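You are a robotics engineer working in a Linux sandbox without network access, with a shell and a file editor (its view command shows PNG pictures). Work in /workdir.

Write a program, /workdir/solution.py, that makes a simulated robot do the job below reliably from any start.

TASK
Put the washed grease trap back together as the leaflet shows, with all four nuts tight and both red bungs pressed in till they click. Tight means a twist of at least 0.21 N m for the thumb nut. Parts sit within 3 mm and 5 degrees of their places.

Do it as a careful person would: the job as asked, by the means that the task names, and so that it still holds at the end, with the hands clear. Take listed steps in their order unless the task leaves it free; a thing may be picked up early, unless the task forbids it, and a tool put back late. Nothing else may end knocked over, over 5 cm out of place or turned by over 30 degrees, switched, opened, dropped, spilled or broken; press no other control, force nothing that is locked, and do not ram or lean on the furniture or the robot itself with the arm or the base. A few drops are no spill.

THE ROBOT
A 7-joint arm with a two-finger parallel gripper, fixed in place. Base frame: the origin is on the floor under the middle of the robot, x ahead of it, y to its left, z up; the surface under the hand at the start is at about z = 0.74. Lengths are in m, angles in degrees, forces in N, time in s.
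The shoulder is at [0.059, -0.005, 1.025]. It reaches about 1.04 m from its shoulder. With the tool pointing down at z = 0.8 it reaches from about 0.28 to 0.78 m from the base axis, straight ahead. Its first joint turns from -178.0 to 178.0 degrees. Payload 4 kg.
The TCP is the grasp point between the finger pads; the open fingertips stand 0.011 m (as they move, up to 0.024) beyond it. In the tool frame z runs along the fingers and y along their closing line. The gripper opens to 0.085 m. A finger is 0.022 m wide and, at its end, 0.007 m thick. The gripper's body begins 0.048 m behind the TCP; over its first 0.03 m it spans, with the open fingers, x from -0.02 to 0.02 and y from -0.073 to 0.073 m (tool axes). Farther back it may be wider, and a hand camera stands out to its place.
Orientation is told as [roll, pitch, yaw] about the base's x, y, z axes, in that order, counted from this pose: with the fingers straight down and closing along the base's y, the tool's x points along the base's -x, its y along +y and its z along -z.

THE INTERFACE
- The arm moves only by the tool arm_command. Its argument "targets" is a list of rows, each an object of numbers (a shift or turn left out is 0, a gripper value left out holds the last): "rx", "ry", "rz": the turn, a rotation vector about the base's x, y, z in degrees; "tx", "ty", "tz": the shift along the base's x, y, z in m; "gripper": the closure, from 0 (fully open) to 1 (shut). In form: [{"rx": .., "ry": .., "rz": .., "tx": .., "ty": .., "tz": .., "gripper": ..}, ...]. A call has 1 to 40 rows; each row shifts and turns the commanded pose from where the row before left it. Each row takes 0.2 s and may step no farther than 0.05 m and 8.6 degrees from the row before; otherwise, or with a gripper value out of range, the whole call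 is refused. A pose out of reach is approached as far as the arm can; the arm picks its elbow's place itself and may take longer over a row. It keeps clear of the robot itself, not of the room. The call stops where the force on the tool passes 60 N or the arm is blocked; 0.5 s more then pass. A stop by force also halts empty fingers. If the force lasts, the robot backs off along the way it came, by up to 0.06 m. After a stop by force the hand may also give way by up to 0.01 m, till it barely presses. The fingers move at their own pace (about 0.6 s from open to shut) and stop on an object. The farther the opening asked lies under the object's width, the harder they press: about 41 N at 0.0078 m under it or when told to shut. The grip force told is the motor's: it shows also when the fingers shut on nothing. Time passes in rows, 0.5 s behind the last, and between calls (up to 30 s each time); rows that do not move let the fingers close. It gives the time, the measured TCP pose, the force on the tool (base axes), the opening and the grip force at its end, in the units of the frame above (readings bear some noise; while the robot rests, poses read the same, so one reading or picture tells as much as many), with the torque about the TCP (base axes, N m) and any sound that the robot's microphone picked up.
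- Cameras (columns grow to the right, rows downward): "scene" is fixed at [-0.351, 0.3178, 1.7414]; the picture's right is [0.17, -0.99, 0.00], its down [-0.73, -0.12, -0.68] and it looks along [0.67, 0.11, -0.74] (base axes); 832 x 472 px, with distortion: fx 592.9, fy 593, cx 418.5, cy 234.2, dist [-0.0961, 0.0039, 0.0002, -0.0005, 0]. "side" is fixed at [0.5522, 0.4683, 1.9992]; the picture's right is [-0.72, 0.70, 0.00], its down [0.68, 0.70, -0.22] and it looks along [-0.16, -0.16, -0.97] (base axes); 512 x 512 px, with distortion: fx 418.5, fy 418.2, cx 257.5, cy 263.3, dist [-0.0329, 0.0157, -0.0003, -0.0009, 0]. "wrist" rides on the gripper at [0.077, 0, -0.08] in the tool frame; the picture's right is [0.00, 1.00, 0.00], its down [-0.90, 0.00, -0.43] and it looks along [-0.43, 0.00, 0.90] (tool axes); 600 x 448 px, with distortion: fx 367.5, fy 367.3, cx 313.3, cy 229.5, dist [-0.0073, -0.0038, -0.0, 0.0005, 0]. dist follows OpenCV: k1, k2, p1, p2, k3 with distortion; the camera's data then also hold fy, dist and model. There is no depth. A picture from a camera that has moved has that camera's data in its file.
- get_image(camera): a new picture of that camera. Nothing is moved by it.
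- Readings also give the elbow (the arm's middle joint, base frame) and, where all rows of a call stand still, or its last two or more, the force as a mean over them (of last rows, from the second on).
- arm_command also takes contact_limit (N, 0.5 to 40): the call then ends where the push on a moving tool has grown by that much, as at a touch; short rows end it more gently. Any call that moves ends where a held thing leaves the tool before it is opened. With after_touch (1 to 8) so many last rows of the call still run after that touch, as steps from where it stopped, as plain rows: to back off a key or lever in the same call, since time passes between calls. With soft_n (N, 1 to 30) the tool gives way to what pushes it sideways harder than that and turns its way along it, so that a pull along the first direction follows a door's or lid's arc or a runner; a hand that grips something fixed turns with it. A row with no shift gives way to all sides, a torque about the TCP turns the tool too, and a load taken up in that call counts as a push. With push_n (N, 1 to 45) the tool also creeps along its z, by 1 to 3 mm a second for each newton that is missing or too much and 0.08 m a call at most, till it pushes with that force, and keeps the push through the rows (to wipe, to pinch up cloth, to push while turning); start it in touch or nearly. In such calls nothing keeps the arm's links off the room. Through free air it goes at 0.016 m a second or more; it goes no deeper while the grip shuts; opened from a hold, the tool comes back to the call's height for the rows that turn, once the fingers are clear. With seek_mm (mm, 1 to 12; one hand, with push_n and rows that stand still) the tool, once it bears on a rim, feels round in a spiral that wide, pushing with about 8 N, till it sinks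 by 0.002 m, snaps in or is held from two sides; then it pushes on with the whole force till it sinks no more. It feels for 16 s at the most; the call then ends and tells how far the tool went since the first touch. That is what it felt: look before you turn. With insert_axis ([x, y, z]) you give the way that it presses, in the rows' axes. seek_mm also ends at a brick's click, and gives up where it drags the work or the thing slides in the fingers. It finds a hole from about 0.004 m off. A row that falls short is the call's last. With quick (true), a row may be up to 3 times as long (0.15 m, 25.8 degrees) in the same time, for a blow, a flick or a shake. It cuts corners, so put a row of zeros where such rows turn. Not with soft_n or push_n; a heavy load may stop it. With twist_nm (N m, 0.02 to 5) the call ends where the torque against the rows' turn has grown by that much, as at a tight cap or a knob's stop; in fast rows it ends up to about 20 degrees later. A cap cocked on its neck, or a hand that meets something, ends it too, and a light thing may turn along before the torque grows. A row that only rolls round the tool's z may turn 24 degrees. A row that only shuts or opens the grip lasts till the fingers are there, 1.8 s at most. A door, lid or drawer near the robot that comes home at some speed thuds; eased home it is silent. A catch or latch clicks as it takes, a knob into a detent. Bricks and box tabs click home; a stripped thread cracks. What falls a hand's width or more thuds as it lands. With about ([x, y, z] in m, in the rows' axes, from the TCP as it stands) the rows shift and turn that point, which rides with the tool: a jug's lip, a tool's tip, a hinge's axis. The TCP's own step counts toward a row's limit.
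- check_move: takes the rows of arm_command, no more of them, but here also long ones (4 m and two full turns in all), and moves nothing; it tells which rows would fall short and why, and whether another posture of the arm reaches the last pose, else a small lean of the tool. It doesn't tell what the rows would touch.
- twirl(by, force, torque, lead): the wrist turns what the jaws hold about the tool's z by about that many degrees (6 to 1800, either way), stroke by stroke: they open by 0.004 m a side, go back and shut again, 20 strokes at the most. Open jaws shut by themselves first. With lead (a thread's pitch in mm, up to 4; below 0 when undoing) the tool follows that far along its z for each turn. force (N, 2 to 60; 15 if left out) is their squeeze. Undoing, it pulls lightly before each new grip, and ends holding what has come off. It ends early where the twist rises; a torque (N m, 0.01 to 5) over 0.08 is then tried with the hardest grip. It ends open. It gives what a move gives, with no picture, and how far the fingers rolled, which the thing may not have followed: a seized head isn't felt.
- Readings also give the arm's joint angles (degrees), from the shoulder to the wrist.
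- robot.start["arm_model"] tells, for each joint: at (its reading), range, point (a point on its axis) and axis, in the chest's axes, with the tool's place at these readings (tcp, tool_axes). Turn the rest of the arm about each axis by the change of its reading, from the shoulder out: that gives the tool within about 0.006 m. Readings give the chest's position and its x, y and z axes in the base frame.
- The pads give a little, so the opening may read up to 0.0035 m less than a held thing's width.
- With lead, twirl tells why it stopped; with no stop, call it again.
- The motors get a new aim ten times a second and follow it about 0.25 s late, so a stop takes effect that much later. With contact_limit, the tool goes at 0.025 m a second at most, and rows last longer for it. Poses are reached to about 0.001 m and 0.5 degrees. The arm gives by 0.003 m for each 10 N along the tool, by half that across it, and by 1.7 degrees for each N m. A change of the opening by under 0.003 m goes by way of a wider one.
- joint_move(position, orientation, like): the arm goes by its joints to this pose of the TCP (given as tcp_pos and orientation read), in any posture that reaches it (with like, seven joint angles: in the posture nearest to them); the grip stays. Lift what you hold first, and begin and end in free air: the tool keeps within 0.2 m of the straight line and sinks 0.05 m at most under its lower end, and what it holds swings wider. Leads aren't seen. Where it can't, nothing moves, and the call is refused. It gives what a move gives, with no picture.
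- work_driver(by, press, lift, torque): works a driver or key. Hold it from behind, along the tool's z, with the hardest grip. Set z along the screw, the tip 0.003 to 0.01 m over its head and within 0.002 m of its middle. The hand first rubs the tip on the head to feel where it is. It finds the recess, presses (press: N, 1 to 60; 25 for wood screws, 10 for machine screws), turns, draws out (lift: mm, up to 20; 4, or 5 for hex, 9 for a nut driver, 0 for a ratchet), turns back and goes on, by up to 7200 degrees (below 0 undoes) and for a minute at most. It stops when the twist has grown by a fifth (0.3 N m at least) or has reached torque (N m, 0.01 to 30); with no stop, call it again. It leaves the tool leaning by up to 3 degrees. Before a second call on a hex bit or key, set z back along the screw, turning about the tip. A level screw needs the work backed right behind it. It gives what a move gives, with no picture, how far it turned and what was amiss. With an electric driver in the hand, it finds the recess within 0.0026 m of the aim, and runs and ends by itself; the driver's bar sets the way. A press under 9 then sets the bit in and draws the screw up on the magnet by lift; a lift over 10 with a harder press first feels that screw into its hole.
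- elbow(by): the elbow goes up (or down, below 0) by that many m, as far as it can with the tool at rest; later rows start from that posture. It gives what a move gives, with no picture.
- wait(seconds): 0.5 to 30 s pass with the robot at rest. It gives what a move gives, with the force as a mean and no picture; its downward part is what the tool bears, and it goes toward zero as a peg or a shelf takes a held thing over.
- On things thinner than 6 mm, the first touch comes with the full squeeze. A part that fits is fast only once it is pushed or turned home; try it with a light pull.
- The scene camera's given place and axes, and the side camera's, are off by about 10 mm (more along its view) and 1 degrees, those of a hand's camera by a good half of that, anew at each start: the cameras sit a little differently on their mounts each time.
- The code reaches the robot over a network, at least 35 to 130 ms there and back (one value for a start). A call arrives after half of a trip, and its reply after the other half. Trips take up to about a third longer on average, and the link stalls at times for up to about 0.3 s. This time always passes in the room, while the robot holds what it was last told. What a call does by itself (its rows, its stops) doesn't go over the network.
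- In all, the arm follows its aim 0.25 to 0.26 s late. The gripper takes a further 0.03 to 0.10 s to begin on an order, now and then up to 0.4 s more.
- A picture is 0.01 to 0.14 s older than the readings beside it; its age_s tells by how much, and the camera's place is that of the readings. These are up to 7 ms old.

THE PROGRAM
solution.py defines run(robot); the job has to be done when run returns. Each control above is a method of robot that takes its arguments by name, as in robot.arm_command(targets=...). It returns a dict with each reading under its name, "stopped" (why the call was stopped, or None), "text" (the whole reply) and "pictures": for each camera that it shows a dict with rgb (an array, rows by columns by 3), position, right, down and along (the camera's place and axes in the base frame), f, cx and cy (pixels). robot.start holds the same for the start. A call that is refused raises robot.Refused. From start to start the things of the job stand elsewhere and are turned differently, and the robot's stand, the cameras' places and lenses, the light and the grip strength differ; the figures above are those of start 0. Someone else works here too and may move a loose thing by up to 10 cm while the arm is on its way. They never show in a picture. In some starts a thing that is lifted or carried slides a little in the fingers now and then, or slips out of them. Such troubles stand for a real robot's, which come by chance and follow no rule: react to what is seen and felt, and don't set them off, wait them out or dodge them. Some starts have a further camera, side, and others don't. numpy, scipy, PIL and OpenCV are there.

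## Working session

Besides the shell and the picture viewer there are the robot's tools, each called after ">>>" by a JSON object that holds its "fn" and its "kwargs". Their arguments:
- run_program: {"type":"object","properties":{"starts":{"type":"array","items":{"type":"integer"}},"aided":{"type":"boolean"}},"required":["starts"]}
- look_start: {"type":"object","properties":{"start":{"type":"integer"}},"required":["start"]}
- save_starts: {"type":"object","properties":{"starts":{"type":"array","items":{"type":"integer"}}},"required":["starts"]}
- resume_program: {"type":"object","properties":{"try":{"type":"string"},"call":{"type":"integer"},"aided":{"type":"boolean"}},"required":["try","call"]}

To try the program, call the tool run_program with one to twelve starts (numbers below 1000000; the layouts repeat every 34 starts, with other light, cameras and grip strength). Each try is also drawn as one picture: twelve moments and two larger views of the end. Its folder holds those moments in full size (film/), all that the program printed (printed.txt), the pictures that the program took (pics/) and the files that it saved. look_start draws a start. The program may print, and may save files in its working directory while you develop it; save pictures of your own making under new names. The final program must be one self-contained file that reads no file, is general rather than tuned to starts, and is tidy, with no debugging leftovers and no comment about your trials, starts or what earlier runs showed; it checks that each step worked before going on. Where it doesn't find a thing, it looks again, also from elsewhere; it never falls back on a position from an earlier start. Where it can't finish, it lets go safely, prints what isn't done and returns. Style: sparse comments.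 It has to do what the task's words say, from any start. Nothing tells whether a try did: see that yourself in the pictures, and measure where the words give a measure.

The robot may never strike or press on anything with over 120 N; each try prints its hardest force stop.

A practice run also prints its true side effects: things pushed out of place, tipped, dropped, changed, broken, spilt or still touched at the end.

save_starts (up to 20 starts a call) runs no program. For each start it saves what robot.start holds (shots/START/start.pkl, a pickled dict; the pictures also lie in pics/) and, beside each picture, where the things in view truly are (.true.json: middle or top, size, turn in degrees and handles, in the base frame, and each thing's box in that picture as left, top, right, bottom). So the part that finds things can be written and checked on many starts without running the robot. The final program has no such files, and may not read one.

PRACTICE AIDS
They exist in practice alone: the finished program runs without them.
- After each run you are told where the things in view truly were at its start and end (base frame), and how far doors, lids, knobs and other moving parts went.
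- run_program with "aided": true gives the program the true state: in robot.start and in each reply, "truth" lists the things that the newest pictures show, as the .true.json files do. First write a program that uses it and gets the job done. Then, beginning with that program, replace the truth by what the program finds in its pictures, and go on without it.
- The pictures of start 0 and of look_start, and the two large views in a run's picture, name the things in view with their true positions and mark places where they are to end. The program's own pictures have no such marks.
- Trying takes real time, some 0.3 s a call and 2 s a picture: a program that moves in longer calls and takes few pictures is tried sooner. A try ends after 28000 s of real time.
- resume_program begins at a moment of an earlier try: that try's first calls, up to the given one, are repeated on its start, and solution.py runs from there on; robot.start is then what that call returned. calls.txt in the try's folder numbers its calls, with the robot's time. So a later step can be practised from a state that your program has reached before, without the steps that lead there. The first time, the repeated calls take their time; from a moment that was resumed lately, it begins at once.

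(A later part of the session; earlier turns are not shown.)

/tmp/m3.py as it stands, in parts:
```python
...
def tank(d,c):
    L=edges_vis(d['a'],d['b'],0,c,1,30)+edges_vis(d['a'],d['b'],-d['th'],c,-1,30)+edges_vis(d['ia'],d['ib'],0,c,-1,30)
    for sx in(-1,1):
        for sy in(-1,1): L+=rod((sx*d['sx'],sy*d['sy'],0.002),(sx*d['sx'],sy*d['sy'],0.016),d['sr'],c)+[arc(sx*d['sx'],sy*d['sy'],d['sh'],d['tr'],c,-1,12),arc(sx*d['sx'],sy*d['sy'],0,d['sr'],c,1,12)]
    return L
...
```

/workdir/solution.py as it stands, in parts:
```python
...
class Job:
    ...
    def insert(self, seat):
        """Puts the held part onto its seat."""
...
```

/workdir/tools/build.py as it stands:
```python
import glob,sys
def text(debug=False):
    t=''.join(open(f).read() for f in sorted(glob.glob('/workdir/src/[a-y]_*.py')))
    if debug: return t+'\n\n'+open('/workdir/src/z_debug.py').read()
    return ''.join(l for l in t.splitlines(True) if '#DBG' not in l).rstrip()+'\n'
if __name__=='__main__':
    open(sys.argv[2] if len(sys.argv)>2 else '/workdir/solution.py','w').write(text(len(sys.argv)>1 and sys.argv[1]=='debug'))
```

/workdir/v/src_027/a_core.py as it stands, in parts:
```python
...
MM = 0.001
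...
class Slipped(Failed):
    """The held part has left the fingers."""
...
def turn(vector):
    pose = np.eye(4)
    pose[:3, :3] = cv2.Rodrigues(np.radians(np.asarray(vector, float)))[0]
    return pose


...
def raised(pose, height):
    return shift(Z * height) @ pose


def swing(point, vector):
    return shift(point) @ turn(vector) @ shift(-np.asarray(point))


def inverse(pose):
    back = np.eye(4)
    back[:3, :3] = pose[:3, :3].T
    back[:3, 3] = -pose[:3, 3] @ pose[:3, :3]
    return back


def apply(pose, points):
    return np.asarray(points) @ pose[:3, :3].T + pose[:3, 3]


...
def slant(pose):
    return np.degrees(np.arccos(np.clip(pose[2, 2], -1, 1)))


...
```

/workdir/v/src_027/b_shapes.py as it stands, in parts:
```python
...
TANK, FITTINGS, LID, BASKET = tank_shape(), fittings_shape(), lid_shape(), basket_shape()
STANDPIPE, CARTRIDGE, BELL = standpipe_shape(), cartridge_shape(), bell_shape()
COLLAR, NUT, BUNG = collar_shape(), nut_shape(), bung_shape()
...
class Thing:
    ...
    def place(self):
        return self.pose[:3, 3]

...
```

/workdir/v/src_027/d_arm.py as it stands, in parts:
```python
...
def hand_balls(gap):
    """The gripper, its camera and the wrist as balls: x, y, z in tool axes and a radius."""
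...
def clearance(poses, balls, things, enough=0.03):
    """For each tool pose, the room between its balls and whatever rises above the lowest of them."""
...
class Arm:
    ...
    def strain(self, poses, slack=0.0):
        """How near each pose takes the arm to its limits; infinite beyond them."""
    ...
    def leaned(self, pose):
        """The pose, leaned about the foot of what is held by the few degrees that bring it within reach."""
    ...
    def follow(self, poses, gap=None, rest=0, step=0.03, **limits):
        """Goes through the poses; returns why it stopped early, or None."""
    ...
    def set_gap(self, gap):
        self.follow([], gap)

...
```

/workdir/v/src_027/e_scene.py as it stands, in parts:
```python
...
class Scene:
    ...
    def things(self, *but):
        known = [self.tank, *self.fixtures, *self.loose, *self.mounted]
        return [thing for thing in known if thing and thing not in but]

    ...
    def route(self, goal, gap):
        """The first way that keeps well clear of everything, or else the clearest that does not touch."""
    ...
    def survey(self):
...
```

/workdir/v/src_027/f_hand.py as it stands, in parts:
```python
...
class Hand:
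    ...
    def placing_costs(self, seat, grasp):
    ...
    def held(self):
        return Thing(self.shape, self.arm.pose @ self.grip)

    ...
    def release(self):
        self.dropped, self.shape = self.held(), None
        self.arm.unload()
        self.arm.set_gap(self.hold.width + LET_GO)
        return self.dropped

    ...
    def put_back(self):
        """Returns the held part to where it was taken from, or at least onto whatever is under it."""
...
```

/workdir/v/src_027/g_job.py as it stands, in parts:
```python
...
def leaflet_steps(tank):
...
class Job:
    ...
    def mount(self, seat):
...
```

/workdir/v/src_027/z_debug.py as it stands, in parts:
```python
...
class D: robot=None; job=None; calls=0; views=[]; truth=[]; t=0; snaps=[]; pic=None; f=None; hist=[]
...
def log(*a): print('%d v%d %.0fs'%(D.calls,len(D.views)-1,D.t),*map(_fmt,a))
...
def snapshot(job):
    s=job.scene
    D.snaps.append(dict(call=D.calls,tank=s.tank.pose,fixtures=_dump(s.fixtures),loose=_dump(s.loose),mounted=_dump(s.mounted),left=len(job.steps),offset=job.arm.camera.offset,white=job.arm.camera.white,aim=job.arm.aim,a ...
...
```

```bash
cd /workdir; cat src/e_scene.py
```

```text
# ---------------------------------------------------------------- what stands where

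PARTS = {LID: 1, BASKET: 1, ORANGE: 1, BLUE: 1, BLACK: 1, BELL: 1, CARTRIDGE: 1, STANDPIPE: 1, BUNG: 2, NUT: 4, COLLAR: 4}
SIGHT = unit(np.array([-0.33, 0, 0.94]))
FAIR, SURE = 0.52, 0.62
REVERSIBLE = (STANDPIPE, COLLAR)


class Scene:
    def __init__(self, arm):
        self.arm = arm
        self.bench = self.tank = self.last_view = None
        self.fixtures, self.loose, self.mounted = [], [], []

    def things(self, *but):
        known = [self.tank, *self.fixtures, *self.loose, *self.mounted]
        return [thing for thing in known if thing and thing not in but]

    def parts(self, shape):
        return [thing for thing in self.loose if thing.shape is shape]

    def screens(self):
        return [thing for thing in self.things() if thing.spans()[1].max() > TABLE + 0.08]

    def top(self):
        return next((thing for thing in self.mounted if thing.shape is LID), self.tank)

    def look(self):
        self.last_view = self.arm.look()
        return self.last_view

    # ------------------------------------------------------------ getting about

    def routes(self, goal):
        start = self.arm.aim
        yield [start, goal]
        for detour, rise in itertools.product((False, True), (0.03, 0.06, 0.1, 0.15, 0.2, 0.26, 0.33, 0.4)):
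            level = min(start[2, 3], goal[2, 3]) + rise
            ends = [self.arm.drawn_in(raised(pose, max(0.0, level - pose[2, 3]))) for pose in (start, goal)]
            if detour:
                hub = shift([*apply(self.bench.pose, X * 0.15)[:2], level])
                ends.insert(1, hub @ tool_axes(heading(hub[:3, 3] - self.arm.shoulder) + 180))
            yield [start, *ends, goal]

    def route(self, goal, gap):
        """The first way that keeps well clear of everything, or else the clearest that does not touch."""
        balls = np.vstack([hand_balls(gap), hand_balls(self.arm.gap), self.arm.load])
        best, most = None, 5 * MM
        for corners in self.routes(goal):
            path = [pose for a, b in zip(corners, corners[1:]) if not np.allclose(a, b)
                    for pose in (*self.arm.blend(a, b), b)] or [goal]
            bend = self.arm.posture(np.array(path))[1]
            if bend.min() > 8 and bend.max() < 114:
                between = [shift((b[:3, 3] - a[:3, 3]) / 2) @ a for a, b in zip([self.arm.aim, *path], path)]
                room = clearance([self.arm.aim, *between, *path], balls, self.things())
                if room.min() >= min(0.016, room[0], room[-1]) - 2 * MM:
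                    return path
                if room.min() > most:
                    best, most = path, room.min()
        return best

    def travel(self, goal, gap=None):
        arm = self.arm
        arm.raise_elbow()
        for attempt in range(3):
            path = self.route(arm.leaned(goal), arm.gap if gap is None else gap)
            if path is None:
                raise Failed("there is no clear way")
            stop = arm.follow(path, gap, rest=2)
            if not stop:
                return
            if attempt or "force" not in stop:
                arm.unwind()
        raise Failed(f"the arm was stopped ({stop})")

    # ------------------------------------------------------------ choosing views

    def viewpoint(self, target, distance, yaw, tilt):
        mount = inverse(self.last_view.tool) @ self.last_view.pose
        return shift(target) @ tool_axes(yaw, tilt) @ shift(-SIGHT * distance - mount[:3, 3])

    def sightings(self, tool, points, screens):
        """Which points the camera would see from a tool pose, and from which directions."""
        view = self.last_view
        eye = (tool @ inverse(view.tool) @ view.pose)[:3, 3]
        seen = view.shows(apply(view.tool @ inverse(tool), points), ())
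        for thing in screens:
            if seen.any():
                seen[seen] = ~thing.hides(points[seen], eye)
        return seen * ramp(norm(eye - points), 0.75, 0.3) * unit(eye - points)[:, 2], unit(eye - points)

    def explore(self, points, views, distance=0.3):
        """Adds the view that shows most of the points that the views so far show poorly."""
        screens = self.screens()
        past = [self.sightings(view.tool, points, screens) for view in views]
        need = np.prod([np.ones(len(points))] + [1 - 0.75 * worth for worth, _ in past], axis=0)
        targets, left = [need @ points / need.sum()], need.copy()
        for _ in range(4 if np.ptp(points, axis=0).max() > 0.1 else 0):
            targets.append(points[left.argmax()])
            left *= ramp(norm(points - targets[-1]), 0.05, 0.2)
        poses = np.array([self.viewpoint(target, distance + back, yaw, tilt) for target in targets
                          for back, yaw, tilt in grid((0, 0.1), range(0, 360, 30), (-45, -25, -5, 15))])
        poses = poses[self.arm.strain(poses) < 2.5]
        if len(poses):
            poses = poses[clearance(poses, np.vstack([hand_balls(WIDE), self.arm.load]), self.things()) > 0.02]

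        def gain(pose):
            worth, sight = self.sightings(pose, points, screens)
            for old_worth, old_sight in past:
                worth = worth * np.where(old_worth > 0, ramp(norm(sight - old_sight), -0.05, 0.35), 1)
            return worth @ need * (1 - norm(turn_between(self.arm.aim, pose)) / 600)

        for pose in sorted((pose for pose in poses if pose[2, 3] > TABLE + 0.15), key=gain, reverse=True)[:6]:
            try:
                self.travel(pose, None if len(self.arm.load) else WIDE)
            except Failed:
                continue
            views.append(self.look())
            return

    # ------------------------------------------------------------ the first survey

    def table_bearing(self):
        """Where the green trays lie, as seen from the shoulder."""
        view = View(self.arm.robot.start["pictures"]["scene"], Camera(), self.arm.pose, self.arm.gap)
        rgb = view.rgb + 4
        green = (rgb[..., 1] > 1.15 * np.maximum(rgb[..., 0], rgb[..., 2])) & (rgb[..., 1] > 45)
        rows, columns = np.nonzero(cv2.erode(green.astype(np.uint8), np.ones((3, 3))))
        rays = np.c_[columns, rows, np.ones(len(rows))] @ (view.pose[:3, :3] @ np.linalg.inv(view.lens)).T
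        spots = view.pose[:3, 3] + rays * (TABLE - view.pose[2, 3]) / rays[:, 2:] - self.arm.shoulder
        spots = spots[norm(spots) < 1.1]
        if len(spots) < 200:
            return heading(self.arm.pose[:3, 3] - self.arm.shoulder)
        return np.percentile(heading(spots.T), [3, 97]).mean()

    def overview(self, bearing):
        stops = [(-30, 60), (0, 60), (30, 60), (30, 300), (0, 300), (-30, 300)]
        self.arm.follow([raised(self.arm.aim, max(0.0, 1.15 - self.arm.aim[2, 3]))], WIDE)
        views = []
        for side, yaw in stops[::-1 if self.arm.reading["joint angles"][6] > 0 else 1]:
            self.travel(stand(*self.arm.shoulder[:2], 1.19, bearing + side) @ shift(X * 0.42) @ tool_axes(yaw))
            views.append(self.look())
        return views

    def circle_tank(self):
        target, views = apply(self.tank.pose, Z * RIM * MM), []
        stops = [(315, 10), (215, -40), (180, -45), (145, -40), (45, 10)]
        for yaw, tilt in stops[::1 if self.arm.reading["joint angles"][6] > 0 else -1]:
            yaw += heading(target - self.arm.shoulder)
            poses = [self.viewpoint(target, 0.33, yaw, tilt + more) for more in sorted(range(-24, 25, 4), key=abs)]
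            pose = next((pose for pose in poses if self.arm.strain(pose) < 2.5), poses[0])
            self.travel(self.arm.drawn_in(raised(pose, max(0.0, 1.05 - pose[2, 3]))), WIDE)
            views.append(self.look())
        return views

    def find_tank(self, sweep):
        tanks = [Thing(TANK, pose) for pose in sweep.best(TANK, 0, 3)]
        tanks = [tank for tank in tanks if colour_share(tank, sweep.views) > 0.3]
        if not tanks:
            raise Failed("the tank is not to be seen")
        return tanks[0]

    def gauge(self, views):
        """Settles the camera's seat, the tank's pose and which end of the tank is which."""
        camera, trials = self.arm.camera, []
        for slide in (0, -0.028, 0.028):
            camera.offset = np.eye(4)
            trials.append((*calibrate(Thing(TANK, self.tank.pose @ shift(X * slide)), views), camera.offset))
        self.tank, score, camera.offset = max(trials, key=second)
        for view in views:
            view.mask_fingers()
        ends = [support(Thing(FITTINGS, self.tank.pose @ turn(Z * yaw)), views, [self.tank]) for yaw in (0, 180)]
        log("gauge", score, ends, self.tank.place, camera.offset[:3, 3] / MM)  #DBG
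        self.tank.pose = self.tank.pose @ turn(Z * 180 * np.argmax(ends))
        return score > 0.55 and max(ends) > 0.4

    def find_leaflet(self, views):
        sweep, found = Sweep(views, self.bench.pose @ shift(X * 0.62), (0.2, 0.45), 2 * MM, 2), []
        for height in LEAFLET_RULES[1:]:
            rule = apply(LEAFLET_LEAN, X * height * MM)
            for pose in sweep.best(RULE, rule[2], 2, range(-30, 31)):
                face = Sweep(views, pose @ shift(-rule) @ LEAFLET_LEAN, (0.3, 0.4), 2 * MM, 2)
                found += face.find(LEAFLET, [0], [self.tank], 1, [0])
        log("leaflet", [score for _, score in found])  #DBG
        return [thing for thing, _ in sorted(found, key=second, reverse=True)[:1]]

    def find_trays(self, views):
        """Finds the three trays: the best candidates, one of each size, that do not overlap."""
        patches = [(self.bench.pose @ shift(X * 0.3), (0.36, 0.66))]
        patches += [(stand(*lid.place[:2], TABLE), (0.27, 0.27)) for lid in self.parts(LID)]
        sweeps = [Sweep(views, patch, half, 2 * MM, 2, self.things(self.bench)) for patch, half in patches]
        found = [[[], *([pair] for sweep in sweeps for pair in sweep.find(shape, [0], self.things(), 5))]
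                 for shape in TRAYS]

        def worth(pairs):
            apart = all(norm(a.place - b.place) > 0.15 for (a, _), (b, _) in itertools.combinations(pairs, 2))
            return apart * sum(score - 0.35 for _, score in pairs)

        for tray, score in max((sum(choice, []) for choice in itertools.product(*found)), key=worth):
            log("tray", TRAYS.index(tray.shape), tray.place, score)  #DBG
            self.fixtures.append(Thing(tray.shape, raised(tray.pose, self.tank.place[2] - tray.place[2])))

    def survey(self):
        bearing = self.arm.facing = self.table_bearing()
        views = self.overview(bearing)
        self.arm.camera.balance(views)
        for _ in range(3):
            for view in views:
                view.mask_fingers(25)
            sweep = Sweep(views, stand(0, 0, TABLE, bearing) @ shift(X * 0.5), (0.55, 0.85), 2.5 * MM, 2)
            benches = [fit(Thing(BENCH, pose), views, freedom(pose[:3, 3], (10, 10, 0), Z), reaches=(16, 10, 6))
                       for pose in sweep.best(BENCH, 0, 3, range(-25, 26))]
            if not benches:
                raise Failed("the table is not to be seen")
            self.bench, self.tank = benches[0][0], self.find_tank(sweep)
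            self.fixtures = [self.bench]
            views += self.circle_tank()
            for view in views:
                view.mask_fingers(25)
            if self.gauge(views):
                break
        else:
            raise Failed("the tank could not be measured")
        benches = [fit(bench, views, freedom(bench.place, (10, 10, 0), Z), [self.tank], (10, 5, 3)) for bench, _ in benches]
        self.bench.pose = max(benches, key=second)[0].pose
        log("bench", [score for _, score in benches], self.bench.place, heading(self.bench.pose[:, 0]))  #DBG
        self.arm.facing = heading(self.bench.pose[:, 0])
        self.fixtures += self.find_leaflet(views)
        self.take_stock(views)
        self.find_trays(views)

    # ------------------------------------------------------------ finding the parts

    def trays(self):
        return [thing for thing in self.fixtures if thing.shape in TRAYS]

    def floors(self):
        """What loose parts may lie on, and how high that is over the table."""
        inside = RIM + 3 if self.top().shape is LID else 7
        return [(self.top(), inside * MM), *((tray, 4 * MM) for tray in self.trays())]

    def floor_under(self, point):
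        table = self.tank.place[2]
        return table + max([0] + [height for thing, height in self.floors() if table + height < point[2]
                                  and thing.distance(np.r_[point[:2], table + height - 1.5 * MM]) < 0])

    def missing(self, shape):
        return PARTS[shape] - sum(thing.shape is shape for thing in self.loose + self.mounted)

    def table_cells(self):
        cells = apply(self.bench.pose, grid(np.arange(0.01, 0.62, 0.03), np.arange(-0.57, 0.58, 0.03), [0.012]))
        cells = cells[norm(cells - self.arm.shoulder) < 0.98]
        for thing in self.things(*self.trays()):
            cells = cells[thing.distance(cells) > 0.008]
        return cells

    def sweep(self, big, views, patch, half):
        return Sweep(views, patch, half, 2 * MM, 2) if big else Sweep(views, patch, half, screens=self.screens())

    def spot_parts(self, shapes, views, patch, half, least):
        """Notes the missing parts that the views show standing upright."""
        for big in (True, False):
            sweep = self.sweep(big, views, patch, half)
            for shape in (shape for shape in shapes if bool(shape.period) == big and self.missing(shape)):
                lifts = np.array((16, 10) if shape is LID else (4,) if big else (0, 4)) * MM
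                for thing, score in sweep.find(shape, lifts, self.things(), self.missing(shape)):
                    log("spot", shape.name, thing.middle, slant(thing.pose), score, thing)  #DBG
                    if score > least:
                        self.loose.append(thing)

    def take_stock(self, views):
        """Looks over the whole table, into ever more corners, until no part is missing."""
        cells = self.table_cells()
        for _ in range(12):
            self.spot_parts(PARTS, views, self.bench.pose @ shift(X * 0.32), (0.38, 0.66), FAIR)
            if not any(map(self.missing, PARTS)):
                return
            self.explore(cells, views)

    def likeliest(self, shape, poses, views, perches):
        """The best supported part among rough poses, favouring those that rest on a floor or a perch."""
        def footing(thing):
            floors = [perch[2] for perch in perches if norm(perch - thing.place) < 0.01]
            gap = np.abs(np.subtract([self.floor_under(thing.middle), *floors], thing.bottom)).min()
            return 1.0 if shape.period else 0.75 + 0.25 * ramp(gap, 3.5 * MM, 1.3 * MM)

        thing, score = (sift(shape, poses, views, self.things(), footing) + [(None, 0.0)])[0]
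        if thing and shape in REVERSIBLE and slant(thing.pose) > 90:
            thing.pose = thing.pose @ reversal(shape)
        log("likeliest", shape.name, len(views), score, *((thing.middle, slant(thing.pose), thing) if thing else ()))  #DBG
        return thing, score

    def examine(self, shape, spot, views, hunches, perches):
        """The round part that lies anyhow near a spot, as seen closely and from more sides while in doubt."""
        spot = np.r_[spot[:2], self.floor_under(spot)]
        points = spot + (circle(6) + Z) * shape.extent / 2
        views = [view for view in views if norm(view.pose[:3, 3] - spot) < 0.36
                 and view.shows(points, self.screens()).mean() > 0.8][-3:]
        for count, least in enumerate((SURE, FAIR, 0.45)):
            for _ in range(max(2 - len(views), min(count, 1))):
                self.explore(points, views, 0.2 + shape.extent / 2)
            if len(views) < 2:
                break
            poses = [*hunches, *tumbles(shape, views, spot, self.things())]
            thing, score = self.likeliest(shape, poses, views, perches)
            if score > least:
                return thing
            if score < 0.3:
                break
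            hunches = [thing.pose]
        return None

    def suspects(self, shape, views, patch, half):
        """Spots on the table or the fitted lid where something unknown lies, the plainest first."""
        sweep, spots = Sweep(views, patch, half, 3 * MM, screens=self.things()), []
        for height in (0, RIM * MM)[:1 + (self.top().shape is LID)]:
            spots += [(spot, weight) for spot, weight in sweep.strays(shape, height + 9 * MM)
                      if weight > 0.45 and spot[2] - self.floor_under(spot) < 0.02
                      and self.bench.distance(np.r_[spot[:2], TABLE - 0.02]) < 0]
        return [spot for spot, _ in sorted(spots, key=second, reverse=True)]

    def search(self, shape, cells, rounds, hunches=(), perches=()):
        """Looks over the cells from ever new sides; true once one more part of the shape is found."""
        local = apply(inverse(self.bench.pose), cells) * (1, 1, 0)
        patch, half = self.bench.pose @ shift((local.min(0) + local.max(0)) / 2), np.ptp(local, axis=0) / 2 + 0.2
        lifts = {0, *(height for _, height in self.floors()), *(perch[2] - TABLE for perch in perches)}
        views, tried = [], []
        for count in range(rounds):
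            for _ in range(2):
                self.explore(cells, views, 0.25 + shape.extent / 2)
            self.review(views)
            self.spot_parts([other for other in PARTS if other is not shape], views, patch, half, SURE)
            sweep = self.sweep(shape.period, views, patch, half - 0.15 + shape.extent)
            poses = itertools.chain(hunches, *(sweep.best(shape, lift, 7) for lift in lifts))
            thing, score = self.likeliest(shape, poses, views, perches)
            if shape.period and score > (FAIR if count else SURE):
                self.loose.append(thing)
                return True
            spots = [] if shape.period else [(spot, []) for spot in self.suspects(shape, views, patch, half)]
            if not shape.period and score > 0.4:
                spots.insert(0, (thing.middle, [thing.pose]))
            for spot, poses in spots:
                if len(tried) < 3 * (count + 1) and all(norm(spot - old) > shape.extent / 2 + 0.01 for old in tried):
                    tried.append(spot)
                    log("examine", spot)  #DBG
                    thing = self.examine(shape, spot, views, poses, perches)
                    if thing:
                        self.loose.append(thing)
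                        return True
        return False

    def find_again(self, thing, perches=()):
        """Forgets where a part was and looks for it near by."""
        log("find again", thing.shape.name)  #DBG
        self.loose = [other for other in self.loose if other is not thing]
        cells = thing.middle + np.vstack([circle(3) * 0.01, circle(8) * 0.04, circle(8) * 0.1, circle(8) * 0.15])
        cells[:, 2] = [self.floor_under(cell + Z) + 0.015 for cell in cells]
        self.search(thing.shape, cells, 3, [thing.pose], perches)

    def track_trays(self, views, reaches):
        for tray in self.trays():
            others = self.things(tray)
            seen, score = fit(tray, views, freedom(tray.place, (3, 3, 0), Z), others, reaches)
            if score > max(0.5, support(tray, views, others) + 0.03):
                log("tray moved", (seen.place - tray.place) / MM, score)  #DBG
                tray.pose = seen.pose

    def review(self, views):
        """Brings the trays and the small loose parts up to date, forgetting those that are plainly gone."""
        for reaches in ((40, 24, 12, 6, 3), (8, 4, 3)):
            self.track_trays(views, reaches)
        for thing in list(self.loose):
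            near = [view for view in views if norm(view.pose[:3, 3] - thing.middle) < 0.45]
            if not thing.shape.period and len(sights_of(thing, near, self.things(thing))) > 1:
                seen, score = fit(thing, near, freedom(thing.place, (3, 3, 0)), self.things(thing), (8, 4))
                thing.pose = seen.pose
                if score < 0.33:
                    log("NOTE gone", thing.shape.name, thing.place, score)  #DBG
                    self.loose.remove(thing)

    def refine(self, thing, views):
        """The thing as the views show it, standing on what is under it, or None if it is no longer there."""
        others, level = self.things(thing), np.delete(leeway(thing), 2, axis=1)
        seen, _ = fit(thing, views, leeway(thing) if thing.shape.period else level, others, (8, 4))
        drop = seen.bottom - self.floor_under(seen.middle)
        if thing.shape is not LID and abs(drop) < 3 * MM:
            seen, _ = fit(Thing(seen.shape, raised(seen.pose, -drop)), views, level, others)
        score = support(seen, views[-1:], others) * (0.4 + 0.6 * colour_share(seen, views, others, 0.8))
        log("refine", thing.shape.name, (seen.place - thing.place) / MM, slant(seen.pose), score, seen)  #DBG
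        return seen if score > (0.4 if len(views) == 1 else 0.3) else None

    def confirm(self, thing, views, needed=1):
        """Whether a part sits at its pose, as judged from at least so many views."""
        for _ in range(4):
            seen, score = fit(thing, views, leeway(thing, 0.4), self.things())
            score *= 0.4 + 0.6 * colour_share(seen, views, self.things(), 0.8)
            log("CHECK", thing.shape.name, (seen.place - thing.place) / MM, slant(seen.pose), score, seen)  #DBG
            if len(views) >= needed and score > 0.4 and norm(seen.place - thing.place) < 2.8 * MM and slant(seen.pose) < 4:
                return True
            self.explore(apply(thing.pose, thing.shape.edges[::4, :3]), views, 0.2 + thing.shape.extent)
        return False

    def move_tank(self, change):
        for thing in (self.tank, *self.mounted):
            thing.pose = change @ thing.pose

    def track_tank(self, views, screens=(), reaches=(8, 4, 3)):
        """Follows the tank if the views show that it has shifted; false if they do not show it where it was."""
        top = self.top()
        others = [*self.things(top), *screens]
        seen, score = fit(top, views, freedom(top.place, (2, 2, 0), (0, 0, 0.7)), others, reaches)
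        change = seen.pose @ inverse(top.pose)
        studs = apply(self.tank.pose, np.c_[STUDS, np.zeros(4)] * MM)
        moved = norm(apply(change, studs) - studs).max()
        log("track", (seen.place - top.place)[:2] / MM, moved / MM, score, support(top, views, others))  #DBG
        if score > 0.45 and moved > 1.3 * MM and score > support(top, views, others) + 0.04:
            self.move_tank(change)
        return score > 0.45

    def find_tank_again(self):
        top, views = self.top(), []
        rim = apply(self.tank.pose, grid((-0.2, 0, 0.2), (-0.1, 0.1), [RIM * MM]))
        for count in range(6):
            self.explore(rim, views, 0.33)
            if count and views:
                sweep = Sweep(views, top.pose, (0.33, 0.3), 2 * MM, 2)
                fits = [fit(Thing(top.shape, pose), views, freedom(pose[:3, 3], (4, 4, 0), 2 * Z), (), (8, 4, 3))
                        for pose in [top.pose, *sweep.best(top.shape, 0, 3, range(-60, 61, 2))]]
                seen, score = max(fits, key=second)
                log("tank again", (seen.place - top.place) / MM, [pair[1] for pair in fits])  #DBG
                if score > 0.64 - 0.04 * count:
                    return self.move_tank(seen.pose @ inverse(top.pose))
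        raise Failed("the tank is not to be seen")
```

```bash
cd /workdir; cat src/d_arm.py; cat tools/ev.sh tools/pr.sh; cat /tmp/op.txt
```

```text
# ---------------------------------------------------------------- reach and clearance

UPPER_ARM, FOREARM, HAND = 0.421, 0.314, 0.3095
NEAREST, FARTHEST, CRAMPED = 0.25, 0.731, 0.2
WIDE = 0.085
SIDE_STIFFNESS = 3000


@functools.lru_cache(256)
def hand_balls(gap):
    """The gripper, its camera and the wrist as balls: x, y, z in tool axes and a radius."""
    half, tip = gap / 2, tip_length(gap)
    finger = [(x, half + 0.0037, tip - z, 0.004) for x in (-0.0075, 0, 0.0075) for z in (0.0035, 0.009, 0.016, 0.027)]
    finger += [(x, half + y, tip - 0.0013, 0.0015) for x in (-0.0097, 0.0097) for y in (0.0013, 0.0057)]
    finger += [(0, half + 0.008, tip - 0.015, 0.006), (0, half + 0.01, tip - 0.028, 0.009)]
    for x in (-0.01, 0.01):
        joint, knuckle = np.array([x, half + 0.023, tip - 0.051, 0.01]), np.array([x, 0.058, -0.076, 0.013])
        finger += [(x, half + 0.009, tip - 0.045, 0.0095), (x, 0.045, -0.09, 0.016), *np.linspace(joint, knuckle, 4)]
    body = [(*point, 0.014) for point in circle(8) * 0.026 - Z * 0.078]
    body += [(0, 0, -0.104, 0.04), *[(0, 0, z, 0.048) for z in np.arange(-0.145, -0.34, -0.035)]]
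    body += [(0.083, 0, -0.088, 0.028), (0.06, 0, -0.115, 0.03), (0.05, 0, -0.2, 0.03)]
    body += [(-0.05, y, z, 0.014) for y in (-0.008, 0.008) for z in (-0.094, -0.107, -0.12)]
    body += [(0.055, y, -0.165, 0.03) for y in (-0.025, 0.025)]
    return np.vstack([finger, np.array(finger) * (1, -1, 1, 1), body])


def clearance(poses, balls, things, enough=0.03):
    """For each tool pose, the room between its balls and whatever rises above the lowest of them."""
    poses = np.asarray(poses)
    points = np.einsum("nij,bj->nbi", poses[:, :3, :3], balls[:, :3]) + poses[:, None, :3, 3]
    radii = np.broadcast_to(balls[:, 3], points.shape[:2])
    lowest = (points[..., 2] - radii).min()
    room = np.full(radii.shape, enough)
    low, high = points.min((0, 1)), points.max((0, 1))
    for thing in things:
        if norm(np.clip(thing.place, low, high) - thing.place) > thing.shape.extent + radii.max() + enough:
            continue
        near = norm(points - thing.place) < thing.shape.extent + radii + enough
        if near.any():
            room[near] = np.minimum(room[near], thing.distance(points[near], lowest) - radii[near])
    return room.min(1)


def drawn_back(poses, height):
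    """Tool poses lifted by a height without any move across the pads."""
    across, moved = poses[..., :3, 1], poses.copy()
    way = Z - across * across[..., 2:]
    moved[..., :3, 3] += way / np.maximum(way[..., 2:], 0.5) * height
    return moved


def lean_and_spin(pose):
    axis = np.cross(-Z, pose[:3, 2])
    lean = unit(axis) * np.degrees(np.arctan2(norm(axis), -pose[2, 2]))
    return lean, heading((turn(-lean) @ pose @ FINGERS_DOWN)[:, 0])


# ---------------------------------------------------------------- the arm

class Arm:
    def __init__(self, robot):
        self.robot, self.camera, self.heard = robot, Camera(), ""
        joints = robot.start["arm_model"]["point"]
        self.shoulder = np.add(robot.start["chest position"], [*joints[0][:2], joints[1][2]])
        self.note(robot.start)
        self.aim, self.asked_gap, self.facing = self.pose, self.gap, heading(self.wrist(self.pose))
        self.unload()

    def unload(self):
        self.load, self.foot, self.least_gap = np.zeros((0, 4)), np.zeros(3), -1.0

    def note(self, reading):
        self.reading, self.gap = reading, reading["finger_gap"]
        pose = shift(reading["tcp_pos"])
        pose[:3, :3] = Rotation.from_euler("xyz", reading["orientation"], degrees=True).as_matrix()
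        self.pose = pose @ FINGERS_DOWN
        self.force = np.array(reading.get("mean force", reading["wrist_force"]))
        self.heard += "".join(line for line in reading.get("text", "").splitlines() if line.startswith("heard"))

    def call(self, control, **arguments):
        try:
            return getattr(self.robot, control)(**arguments)
        except self.robot.Refused as refusal:
            self.aim = self.pose
            raise Failed(f"the robot refused {control} ({refusal})") from refusal

    def wrist(self, poses):
        return poses[..., :3, 3] - HAND * poses[..., :3, 2] - self.shoulder

    def posture(self, poses):
        """Stretch of the arm, bend of the wrist and angle of the last joint, with the elbow up."""
        wrist, across, along = self.wrist(poses), poses[..., :3, 1], poses[..., :3, 2]
        stretch, out = norm(wrist), unit(wrist)
        cosine = np.clip((stretch ** 2 + FOREARM ** 2 - UPPER_ARM ** 2) / (2 * stretch * FOREARM), -1, 1)[..., None]
        left = unit(np.cross(Z, out))
        forearm = out * cosine - np.cross(out, left) * np.sqrt(1 - cosine ** 2)
        hinge = unit(np.cross(along, forearm))
        bend = np.arccos(np.clip((forearm * along).sum(-1), -1, 1)) * np.sign(0.3 - (hinge * left).sum(-1))
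        roll = np.arctan2((np.cross(across, hinge) * along).sum(-1), (hinge * across).sum(-1))
        return stretch, np.degrees(bend), np.degrees(roll)

    def strain(self, poses, slack=0.0):
        """How near each pose takes the arm to its limits; infinite beyond them."""
        stretch, bend, roll = self.posture(np.asarray(poses))
        ahead = apply(turn(-Z * self.facing), self.wrist(np.asarray(poses)))
        cosine = np.clip((stretch ** 2 + UPPER_ARM ** 2 - FOREARM ** 2) / (2 * stretch * UPPER_ARM), -1, 1)
        upper_arm = np.degrees(np.arccos(ahead[..., 2] / stretch) - np.arccos(cosine))
        within = (stretch > NEAREST) & (stretch < FARTHEST + slack) & (bend > 15) & (bend < 110) & (np.abs(roll) < 172)
        within &= (norm(ahead[..., :2]) > CRAMPED) & (ahead[..., 0] > 0.03)
        strain = (roll / 140) ** 2 + 3 * (ramp(stretch, 0.7, 0.735) + ramp(stretch, 0.29, 0.25) + ramp(bend, 25, 15)
                                          + ramp(np.abs(roll), 150, 172) + ramp(upper_arm, 16, 6))
        return np.where(within, strain, np.inf)

    def leaned(self, pose):
        """The pose, leaned about the foot of what is held by the few degrees that bring it within reach."""
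        axis, pivot = unit(np.cross(self.wrist(pose), Z)), apply(pose, self.foot)
        for angle in np.arange(0, 8.1, 0.25):
            trial = swing(pivot, axis * angle) @ pose
            if norm(self.wrist(trial)) < FARTHEST + 0.5 * MM:
                break
        return trial

    def drawn_in(self, pose):
        """The pose, shifted level toward or away from the shoulder until the arm can stretch to it."""
        wrist = self.wrist(pose)
        level = np.sqrt(max(np.clip(norm(wrist), NEAREST, FARTHEST) ** 2 - wrist[2] ** 2, CRAMPED ** 2))
        return shift(np.r_[unit(wrist[:2]) * level - wrist[:2], 0]) @ pose

    def blend(self, start, end):
        """Closely spaced poses from start to end that turn the way the last joint allows."""
        (lean, spin), (end_lean, end_spin) = lean_and_spin(start), lean_and_spin(end)
        rolls = [self.posture(pose)[2] for pose in (start, end)]
        for index, pose in enumerate((start, end)):
            if norm(turn_between(pose, self.aim)) < 1:
                rolls[index] = self.reading["joint angles"][6] + wrap(rolls[index] - self.reading["joint angles"][6])
        rough = rolls[1] - rolls[0] + wrap(heading(self.wrist(end)) - heading(self.wrist(start)))
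        by, move = rough + wrap(end_spin - spin - rough), end[:3, 3] - start[:3, 3]
        count = int(max(norm(move) / 0.025, np.hypot(by, norm(end_lean - lean)) / 7.5)) + 1
        return [self.drawn_in(shift(start[:3, 3] + move * t) @ turn(lean + (end_lean - lean) * t)
                              @ turn(Z * (spin + by * t)) @ FINGERS_DOWN) for t in np.arange(1, count + 1) / count]

    def follow(self, poses, gap=None, rest=0, step=0.03, **limits):
        """Goes through the poses; returns why it stopped early, or None."""
        start, rows = self.aim, []
        for pose in map(self.leaned, poses):
            change = np.r_[pose[:3, 3] - self.aim[:3, 3], turn_between(self.aim, pose)]
            count = int(max(norm(change[:3]) / step, norm(change[3:]) / 8.4)) + 1
            rows += [dict(zip(("tx", "ty", "tz", "rx", "ry", "rz"), (change / count).tolist()))] * count
            start, self.aim = self.aim, pose
        rows += [{}] * rest
        if gap is not None and abs(gap - self.asked_gap) > 3.1 * MM:
            rows = [{**(rows or [{}])[0], "gripper": float(np.clip(1 - gap / WIDE, 0, 1))}] + rows[1:]
            self.asked_gap = gap
        for begin in range(0, len(rows), 40):
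            self.note(self.call("arm_command", targets=rows[begin:begin + 40], **limits))
            trace(self, rows[begin:begin + 40], limits)  #DBG
            stop, text = self.reading["stopped"], self.reading["text"]
            if "now the measured" in text or "push_n" in limits:
                self.aim = self.pose
            elif stop:
                line = self.aim[:3, 3] - start[:3, 3]
                share = (self.pose[:3, 3] - start[:3, 3]) @ line / (line @ line + 1e-12)
                twist = turn_between(start, self.aim) * np.clip(share, 0, 1)
                self.aim = shift(line * share) @ swing(start[:3, 3], twist) @ start
                self.trim(0)
            elif "out of reach" in text:
                far = norm((self.pose - self.aim)[:3, 3]) > 4 * MM or norm(turn_between(self.pose, self.aim)) > 3
                stop, self.aim = "it fell short" if far else None, self.pose
            if self.gap < self.least_gap:
                raise Slipped("it slipped out of the fingers")
            if stop:
                return stop
        if rest >= 2 and norm(self.force[:2]) < 1.5:
            self.trim(0.5)
        return None

    def trim(self, share):
        """Moves the kept idea of the commanded pose toward the measured one."""
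        foot = apply(self.aim, self.foot)
        miss, twist = apply(self.pose, self.foot) - foot, turn_between(self.aim, self.pose)
        if norm(miss) > 4 * MM or norm(twist) > 2:
            self.aim = self.pose
        else:
            self.aim = shift(miss * share) @ swing(foot, twist * share / 2) @ self.aim

    def feel(self, pose, limit=5, rest=1):
        """Goes to a pose gently; true if something is touched on the way."""
        return bool(self.follow([pose], rest=rest, contact_limit=limit))

    def settle(self, pose):
        """Goes to a pose gently and works off the joints' play; true if something is touched."""
        for _ in range(5):
            if self.feel(pose, 4, 2):
                return True
            miss = apply(self.pose, self.foot) - apply(pose, self.foot)
            if norm(miss[:2]) < 0.45 * MM or norm(self.force[:2]) > 1.5:
                break
            self.trim(0.5)
        return False

    def relax(self):
        """Gives way to a sideways push until it is gone."""
        for _ in range(5):
            self.rest()
            if norm(self.force[:2]) < 1.5:
                break
            self.follow([shift(self.force * (1, 1, 0) / SIDE_STIFFNESS) @ self.aim])

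    def set_gap(self, gap):
        self.follow([], gap)

    def rest(self):
        self.note(self.call("wait", seconds=0.5))

    def bears(self, weight):
        if -self.force[2] > weight - 1:
            self.rest()
        return -self.force[2] > weight

    def raise_elbow(self):
        if abs(self.reading["joint angles"][2]) > 45:
            self.note(self.call("elbow", by=0.3))
            self.trim(0.5)
        if abs(self.reading["joint angles"][2]) > 80:
            self.unwind()

    def unwind(self):
        """Brings the arm by its joints into a plain posture high over the table."""
        self.follow([self.drawn_in(raised(self.aim, max(0.0, 1.15 - self.aim[2, 3])))])
        if self.pose[2, 3] > 1.05:
            home = apply(stand(*self.shoulder[:2], 1.15, self.facing), X * 0.42)
            self.note(self.call("joint_move", position=home.tolist(), orientation=[0, 0, float(wrap(self.facing + 180))],
                                like=[float(self.facing), 10, 0, 80, 0, 90, 0]))
            log("NOTE unwound", self.reading["joint angles"])  #DBG
            self.aim = self.pose

    def look(self):
        view = View(self.call("get_image", camera="wrist")["pictures"]["wrist"], self.camera, self.pose, self.gap)
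        keep(self, view)  #DBG
        return view


#!/bin/bash
for d in /workdir/runs/$1_start${2:-*}; do echo "=== $(basename $d)"; grep -E "${3:-SLID|SLIPPED|find again|NOT CONF|!!|LOST|pecked|seek|Failed|Error|pressed|NOTE}" $d/printed.txt | grep -v -E 'sank and bears|^  ' | sed 's/; the commanded pose is now the measured one//' | cut -c1-130; done
#!/bin/bash
grep -v '^\.\.\.\.' /workdir/runs/$1/printed.txt | grep -v -E '^\s+[~^]+|^  File|^    | spot | tray ' | cut -c1-${2:-200}
```

```bash
cd /workdir; cat > tools/exp_drop.py <<'EOF'
_bring = Hand.bring
def _drop_bring(self, seat):
    if seat.base is self.scene.tank and self.shape in D.todo:
        D.todo.remove(self.shape); rng = D.rng; arm = self.arm
        poses, cost = self.placing_costs(seat, inverse(self.grip))
        path = self.scene.route(arm.leaned(raised(poses[cost.argmin()], seat.hover + 0.02)), arm.gap)
        if path:
            arm.follow(path[:rng.integers(0, max(1, int(len(path) * 0.75)))], rest=1)
        tilted = swing(self.held().middle, apply(turn(Z * rng.uniform(0, 360)), X) * rng.uniform(0, 14)) @ arm.aim
        if np.isfinite(arm.strain(tilted)) and clearance([tilted], np.vstack([hand_balls(0.06), arm.load]), self.scene.things())[0] > 0.008:
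            arm.follow([tilted], rest=1)
        arm.least_gap = -1.0
        log('NOTE DROP', self.shape.name, self.held().middle, slant(self.held().pose))
        arm.set_gap(self.hold.width + 12 * MM)
        raise Slipped('dropped on purpose')
    return _bring(self, seat)
Hand.bring = _drop_bring
def _assemble(self):
    self.scene.survey()
    D.rng = np.random.default_rng(int(abs(self.scene.tank.place[0]) * 1e6))
    D.todo = [STANDPIPE, CARTRIDGE, BELL, COLLAR, NUT, BUNG]
    steps = leaflet_steps(self.scene.tank)
    self.steps = [steps[i] for i in (0, 1, 2, 7, 8, 12, 16, 17)]
    while self.steps:
        snapshot(self)
        try:
            self.mount(self.steps[0])
        except Failed as failure:
            log('NOTE FAILED', str(failure))
            skip = {STANDPIPE: BELL, COLLAR: NUT}.get(self.steps[0].shape)
            self.steps = [s for s in self.steps if s.shape is not skip]
            if self.steps[0].shape is LID: return
        except Exception:
            log('NOTE EXC', traceback.format_exc())
            if self.hand.shape: self.hand.put_back(); self.hand.release()
        self.steps.pop(0)
Job.assemble = _assemble
EOF
sleep 120; cat /tmp/op.txt; cat /tmp/o1 /tmp/o2 | wc -l
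```

```text
5
```

```bash
cd /workdir; cat /tmp/o1 /tmp/o2 | cut -c1-250; python3 - <<'EOF'
import sys;sys.path.insert(0,'tools')
import build
open('solution.py','w').write(build.text(True)+'\n'+open('tools/exp_drop.py').read())
EOF
python3 -c "import solution"
```

```text
0: sta2 car0 bel3 ora10(-8) blu8(-16) bla8(-16) bas1 lid2(1) col12 col12 col19 col24(24) nut7 nut9 nut10(8) nut19(8) bun1 bun4(8) t46 [731 107  19 165]
1: sta1 car3(8) bel0 ora10 blu9(-16) bla8(-16) bas1 lid0(1) col12 col15(8) col16 col22(-8) nut8(8) nut8(8) nut10 nut20(16) bun3 bun6(16) t29 [731 116  16 166]
2: sta2 car2(-16) bel5(-32) ora11(-8) blu8(-16) bla8(-16) bas2(-8) lid5(1) col19(-24) col8 col13(-8) col10 nut18(-24) nut8(8) nut13 nut14 bun3 bun4 t63 [731 105  20 158]
17: sta2 car4(-24) bel1 ora10 blu8(-16) bla8(-16) bas1 lid3(-16) col8 col14(8) col11 col12 nut8 nut8 nut9 nut18 bun1 bun3 t48 [731 106  17 167]
18: sta3(-16) car4(-24) bel2(-16) ora35(-40) blu9(-16) bla9(-16) bas1 lid3(-23) col9 col10 col18(-24) col22(24) nut6 nut18(-40) nut8 nut31VNone>19(-32) bun1 bun9(16) t60 [731 104  23 156]
19: sta5(-8) car3(-24) bel1 ora10 blu8(-16) bla8(-16) bas1 lid2(-9) col10 col15(-8) col12 col14 nut6 nut6 nut13(-8) nut11(-8) bun1 bun2 t35 [731 107  19 147]
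```

>>> {"fn": "run_program", "kwargs": {"starts": [0,1,2,3,4,7,9,12,13,18,20,27], "aided": true}}

```text
start 0: the program ran to its end; ended at 308 s after 176 calls; force stops 0; side effects: trap plug1 on the floor; picture: runs/027_start0/film.png
truly, at the start (base frame, m): grease trap tank middle [0.516, 0.389, 0.808], turned 129.0 degrees; strainer basket middle [0.585, 0.015, 0.794], turned 135.0 degrees; slotted black baffle middle [0.685, 0.145, 0.795], turned 45.0 degrees; blue weir baffle middle [0.652, 0.112, 0.795], turned 45.0 degrees; orange outlet baffle middle [0.719, 0.179, 0.795], turned 45.0 degrees; enzyme cartridge middle [0.518, 0.058, 0.788], turned -142.0 degrees; white standpipe middle [0.492, -0.056, 0.773], turned 73.0 degrees; grey trap bell middle [0.718, -0.169, 0.773], turned 116.0 degrees; grease trap lid middle [0.215, 0.685, 0.777], turned 140.0 degrees; nylon collar middle [0.44, 0.289, 0.744], turned 118.0 degrees; nylon collar middle [0.463, 0.206, 0.744], turned -54.0 degrees; nylon collar middle [0.448, 0.167, 0.748], turned -90.0 degrees; nylon collar middle [0.409, 0.03, 0.744], turned 65.0 degrees; thumb nut middle [0.199, 0.351, 0.747], turned 134.0 degrees; thumb nut middle [0.435, 0.097, 0.751], turned 171.0 degrees; thumb nut middle [0.318, 0.135, 0.747], turned -3.0 degrees
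truly, at the end (base frame, m): grease trap tank middle [0.516, 0.389, 0.808], turned 129.0 degrees; strainer basket middle [0.585, 0.015, 0.794], turned 135.0 degrees; slotted black baffle middle [0.685, 0.145, 0.795], turned 45.0 degrees; blue weir baffle middle [0.652, 0.112, 0.795], turned 45.0 degrees; orange outlet baffle middle [0.719, 0.179, 0.795], turned 45.0 degrees; enzyme cartridge middle [0.517, 0.041, 0.012], turned -50.0 degrees; white standpipe middle [0.471, 0.133, 0.765], turned -1.0 degrees; grey trap bell middle [0.723, -0.136, 0.768], turned 46.0 degrees; grease trap lid middle [0.516, 0.39, 0.878], turned 129.0 degrees; nylon collar middle [0.44, 0.289, 0.744], turned 118.0 degrees; nylon collar middle [0.463, 0.206, 0.744], turned -54.0 degrees; nylon collar middle [0.448, 0.167, 0.748], turned -90.0 degrees; nylon collar middle [0.493, 0.139, 0.753], turned 144.0 degrees; thumb nut middle [0.288, 0.202, 0.758], turned 171.0 degrees; thumb nut middle [0.435, 0.097, 0.751], turned 171.0 degrees; thumb nut middle [0.318, 0.135, 0.747], turned -3.0 degrees
.......................................................................................................................................................................................................................................................................................................................................................................................................................................................................................................................................................................................................................................................................................................................................................................................................................................................................................................................................................................................................................................................................................................................................................................................................................................................................................................................................................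..................................................................................................................................................................................................................................................................................................................................................................................................................................................................................................................................................................................................................................................................................................................................................................................................................................................................................................................................................................................................................................................................................................................................................................................................
176 v54 308s END left 0 real 394 cpu 45.3

start 1: the program ran to its end; ended at 299 s after 164 calls; force stops 0; side effects: trap plug0 on the floor; picture: runs/027_start1/film.png
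truly, at the start (base frame, m): grease trap tank middle [0.562, 0.001, 0.808], turned 67.0 degrees; strainer basket middle [0.415, -0.298, 0.794], turned -4.0 degrees; slotted black baffle middle [0.545, -0.303, 0.795], turned -4.0 degrees; blue weir baffle middle [0.498, -0.3, 0.795], turned -4.0 degrees; orange outlet baffle middle [0.593, -0.306, 0.795], turned -4.0 degrees; enzyme cartridge middle [0.473, -0.535, 0.784], turned 94.0 degrees; white standpipe middle [0.415, -0.43, 0.777], turned 71.0 degrees; grey trap bell middle [0.322, -0.321, 0.777], turned -60.0 degrees; grease trap lid middle [0.619, 0.363, 0.777], turned -166.0 degrees; nylon collar middle [0.379, -0.064, 0.748], turned -38.0 degrees; nylon collar middle [0.307, -0.113, 0.748], turned 52.0 degrees; nylon collar middle [0.332, 0.08, 0.748], turned 165.0 degrees; nylon collar middle [0.372, -0.014, 0.748], turned -127.0 degrees; thumb nut middle [0.271, -0.042, 0.747], turned 150.0 degrees; thumb nut middle [0.325, 0.038, 0.751], turned 13.0 degrees; thumb nut middle [0.282, 0.22, 0.747], turned -47.0 degrees
truly, at the end (base frame, m): grease trap tank middle [0.562, 0.001, 0.808], turned 67.0 degrees; strainer basket middle [0.415, -0.298, 0.794], turned -4.0 degrees; slotted black baffle middle [0.545, -0.303, 0.795], turned -4.0 degrees; blue weir baffle middle [0.498, -0.3, 0.795], turned -4.0 degrees; orange outlet baffle middle [0.593, -0.306, 0.795], turned -4.0 degrees; enzyme cartridge middle [0.467, -0.422, 0.762], turned -4.0 degrees; white standpipe middle [0.41, -0.433, 0.777], turned 72.0 degrees; grey trap bell middle [0.329, -0.203, 0.77], turned 1.0 degrees; grease trap lid middle [0.563, 0.001, 0.878], turned -113.0 degrees; nylon collar middle [0.379, -0.064, 0.748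], turned -38.0 degrees; nylon collar middle [0.307, -0.113, 0.748], turned 52.0 degrees; nylon collar middle [0.332, 0.08, 0.748], turned 165.0 degrees; nylon collar middle [0.372, -0.015, 0.748], turned -115.0 degrees; thumb nut middle [0.271, -0.042, 0.747], turned 150.0 degrees; thumb nut middle [0.325, 0.038, 0.751], turned 14.0 degrees; thumb nut middle [0.376, 0.086, 0.751], turned -57.0 degrees
..........................................................................................................................................................................................................................................................................................................................................................................................................................................................................................................................................................................................................................................................................................................................................................................................................................................................................................................................................................................................................................................................................................................................................................................................................................................................................................................................................................................................................................................................................................................................................................................................................................................................................................................................................................................................................................................................................................................................................................................................................................................................................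...............................................................................................................................................................................................................................................................................................................................................................................................................................................................................
164 v54 299s END left 0 real 387 cpu 43.7

start 2: the program ran to its end; ended at 356 s after 204 calls; force stops 0; side effects: trap bell on the floor; picture: runs/027_start2/film.png
truly, at the start (base frame, m): grease trap tank middle [0.498, 0.511, 0.808], turned 152.0 degrees; strainer basket middle [0.607, 0.078, 0.794], turned -43.0 degrees; slotted black baffle middle [0.65, 0.251, 0.795], turned 45.0 degrees; blue weir baffle middle [0.617, 0.218, 0.795], turned 45.0 degrees; orange outlet baffle middle [0.684, 0.285, 0.795], turned 45.0 degrees; enzyme cartridge middle [0.727, 0.384, 0.784], turned 109.0 degrees; white standpipe middle [0.482, 0.1, 0.777], turned -96.0 degrees; grey trap bell middle [0.895, 0.239, 0.773], turned -133.0 degrees; grease trap lid middle [0.176, 0.774, 0.777], turned -178.0 degrees; nylon collar middle [0.238, 0.441, 0.748], turned -31.0 degrees; nylon collar middle [0.375, 0.153, 0.744], turned -99.0 degrees; nylon collar middle [0.134, 0.397, 0.744], turned -62.0 degrees; nylon collar middle [0.197, 0.322, 0.744], turned 57.0 degrees; thumb nut middle [0.297, 0.36, 0.751], turned -112.0 degrees; thumb nut middle [0.331, 0.414, 0.751], turned 126.0 degrees; thumb nut middle [0.41, 0.335, 0.751], turned 20.0 degrees
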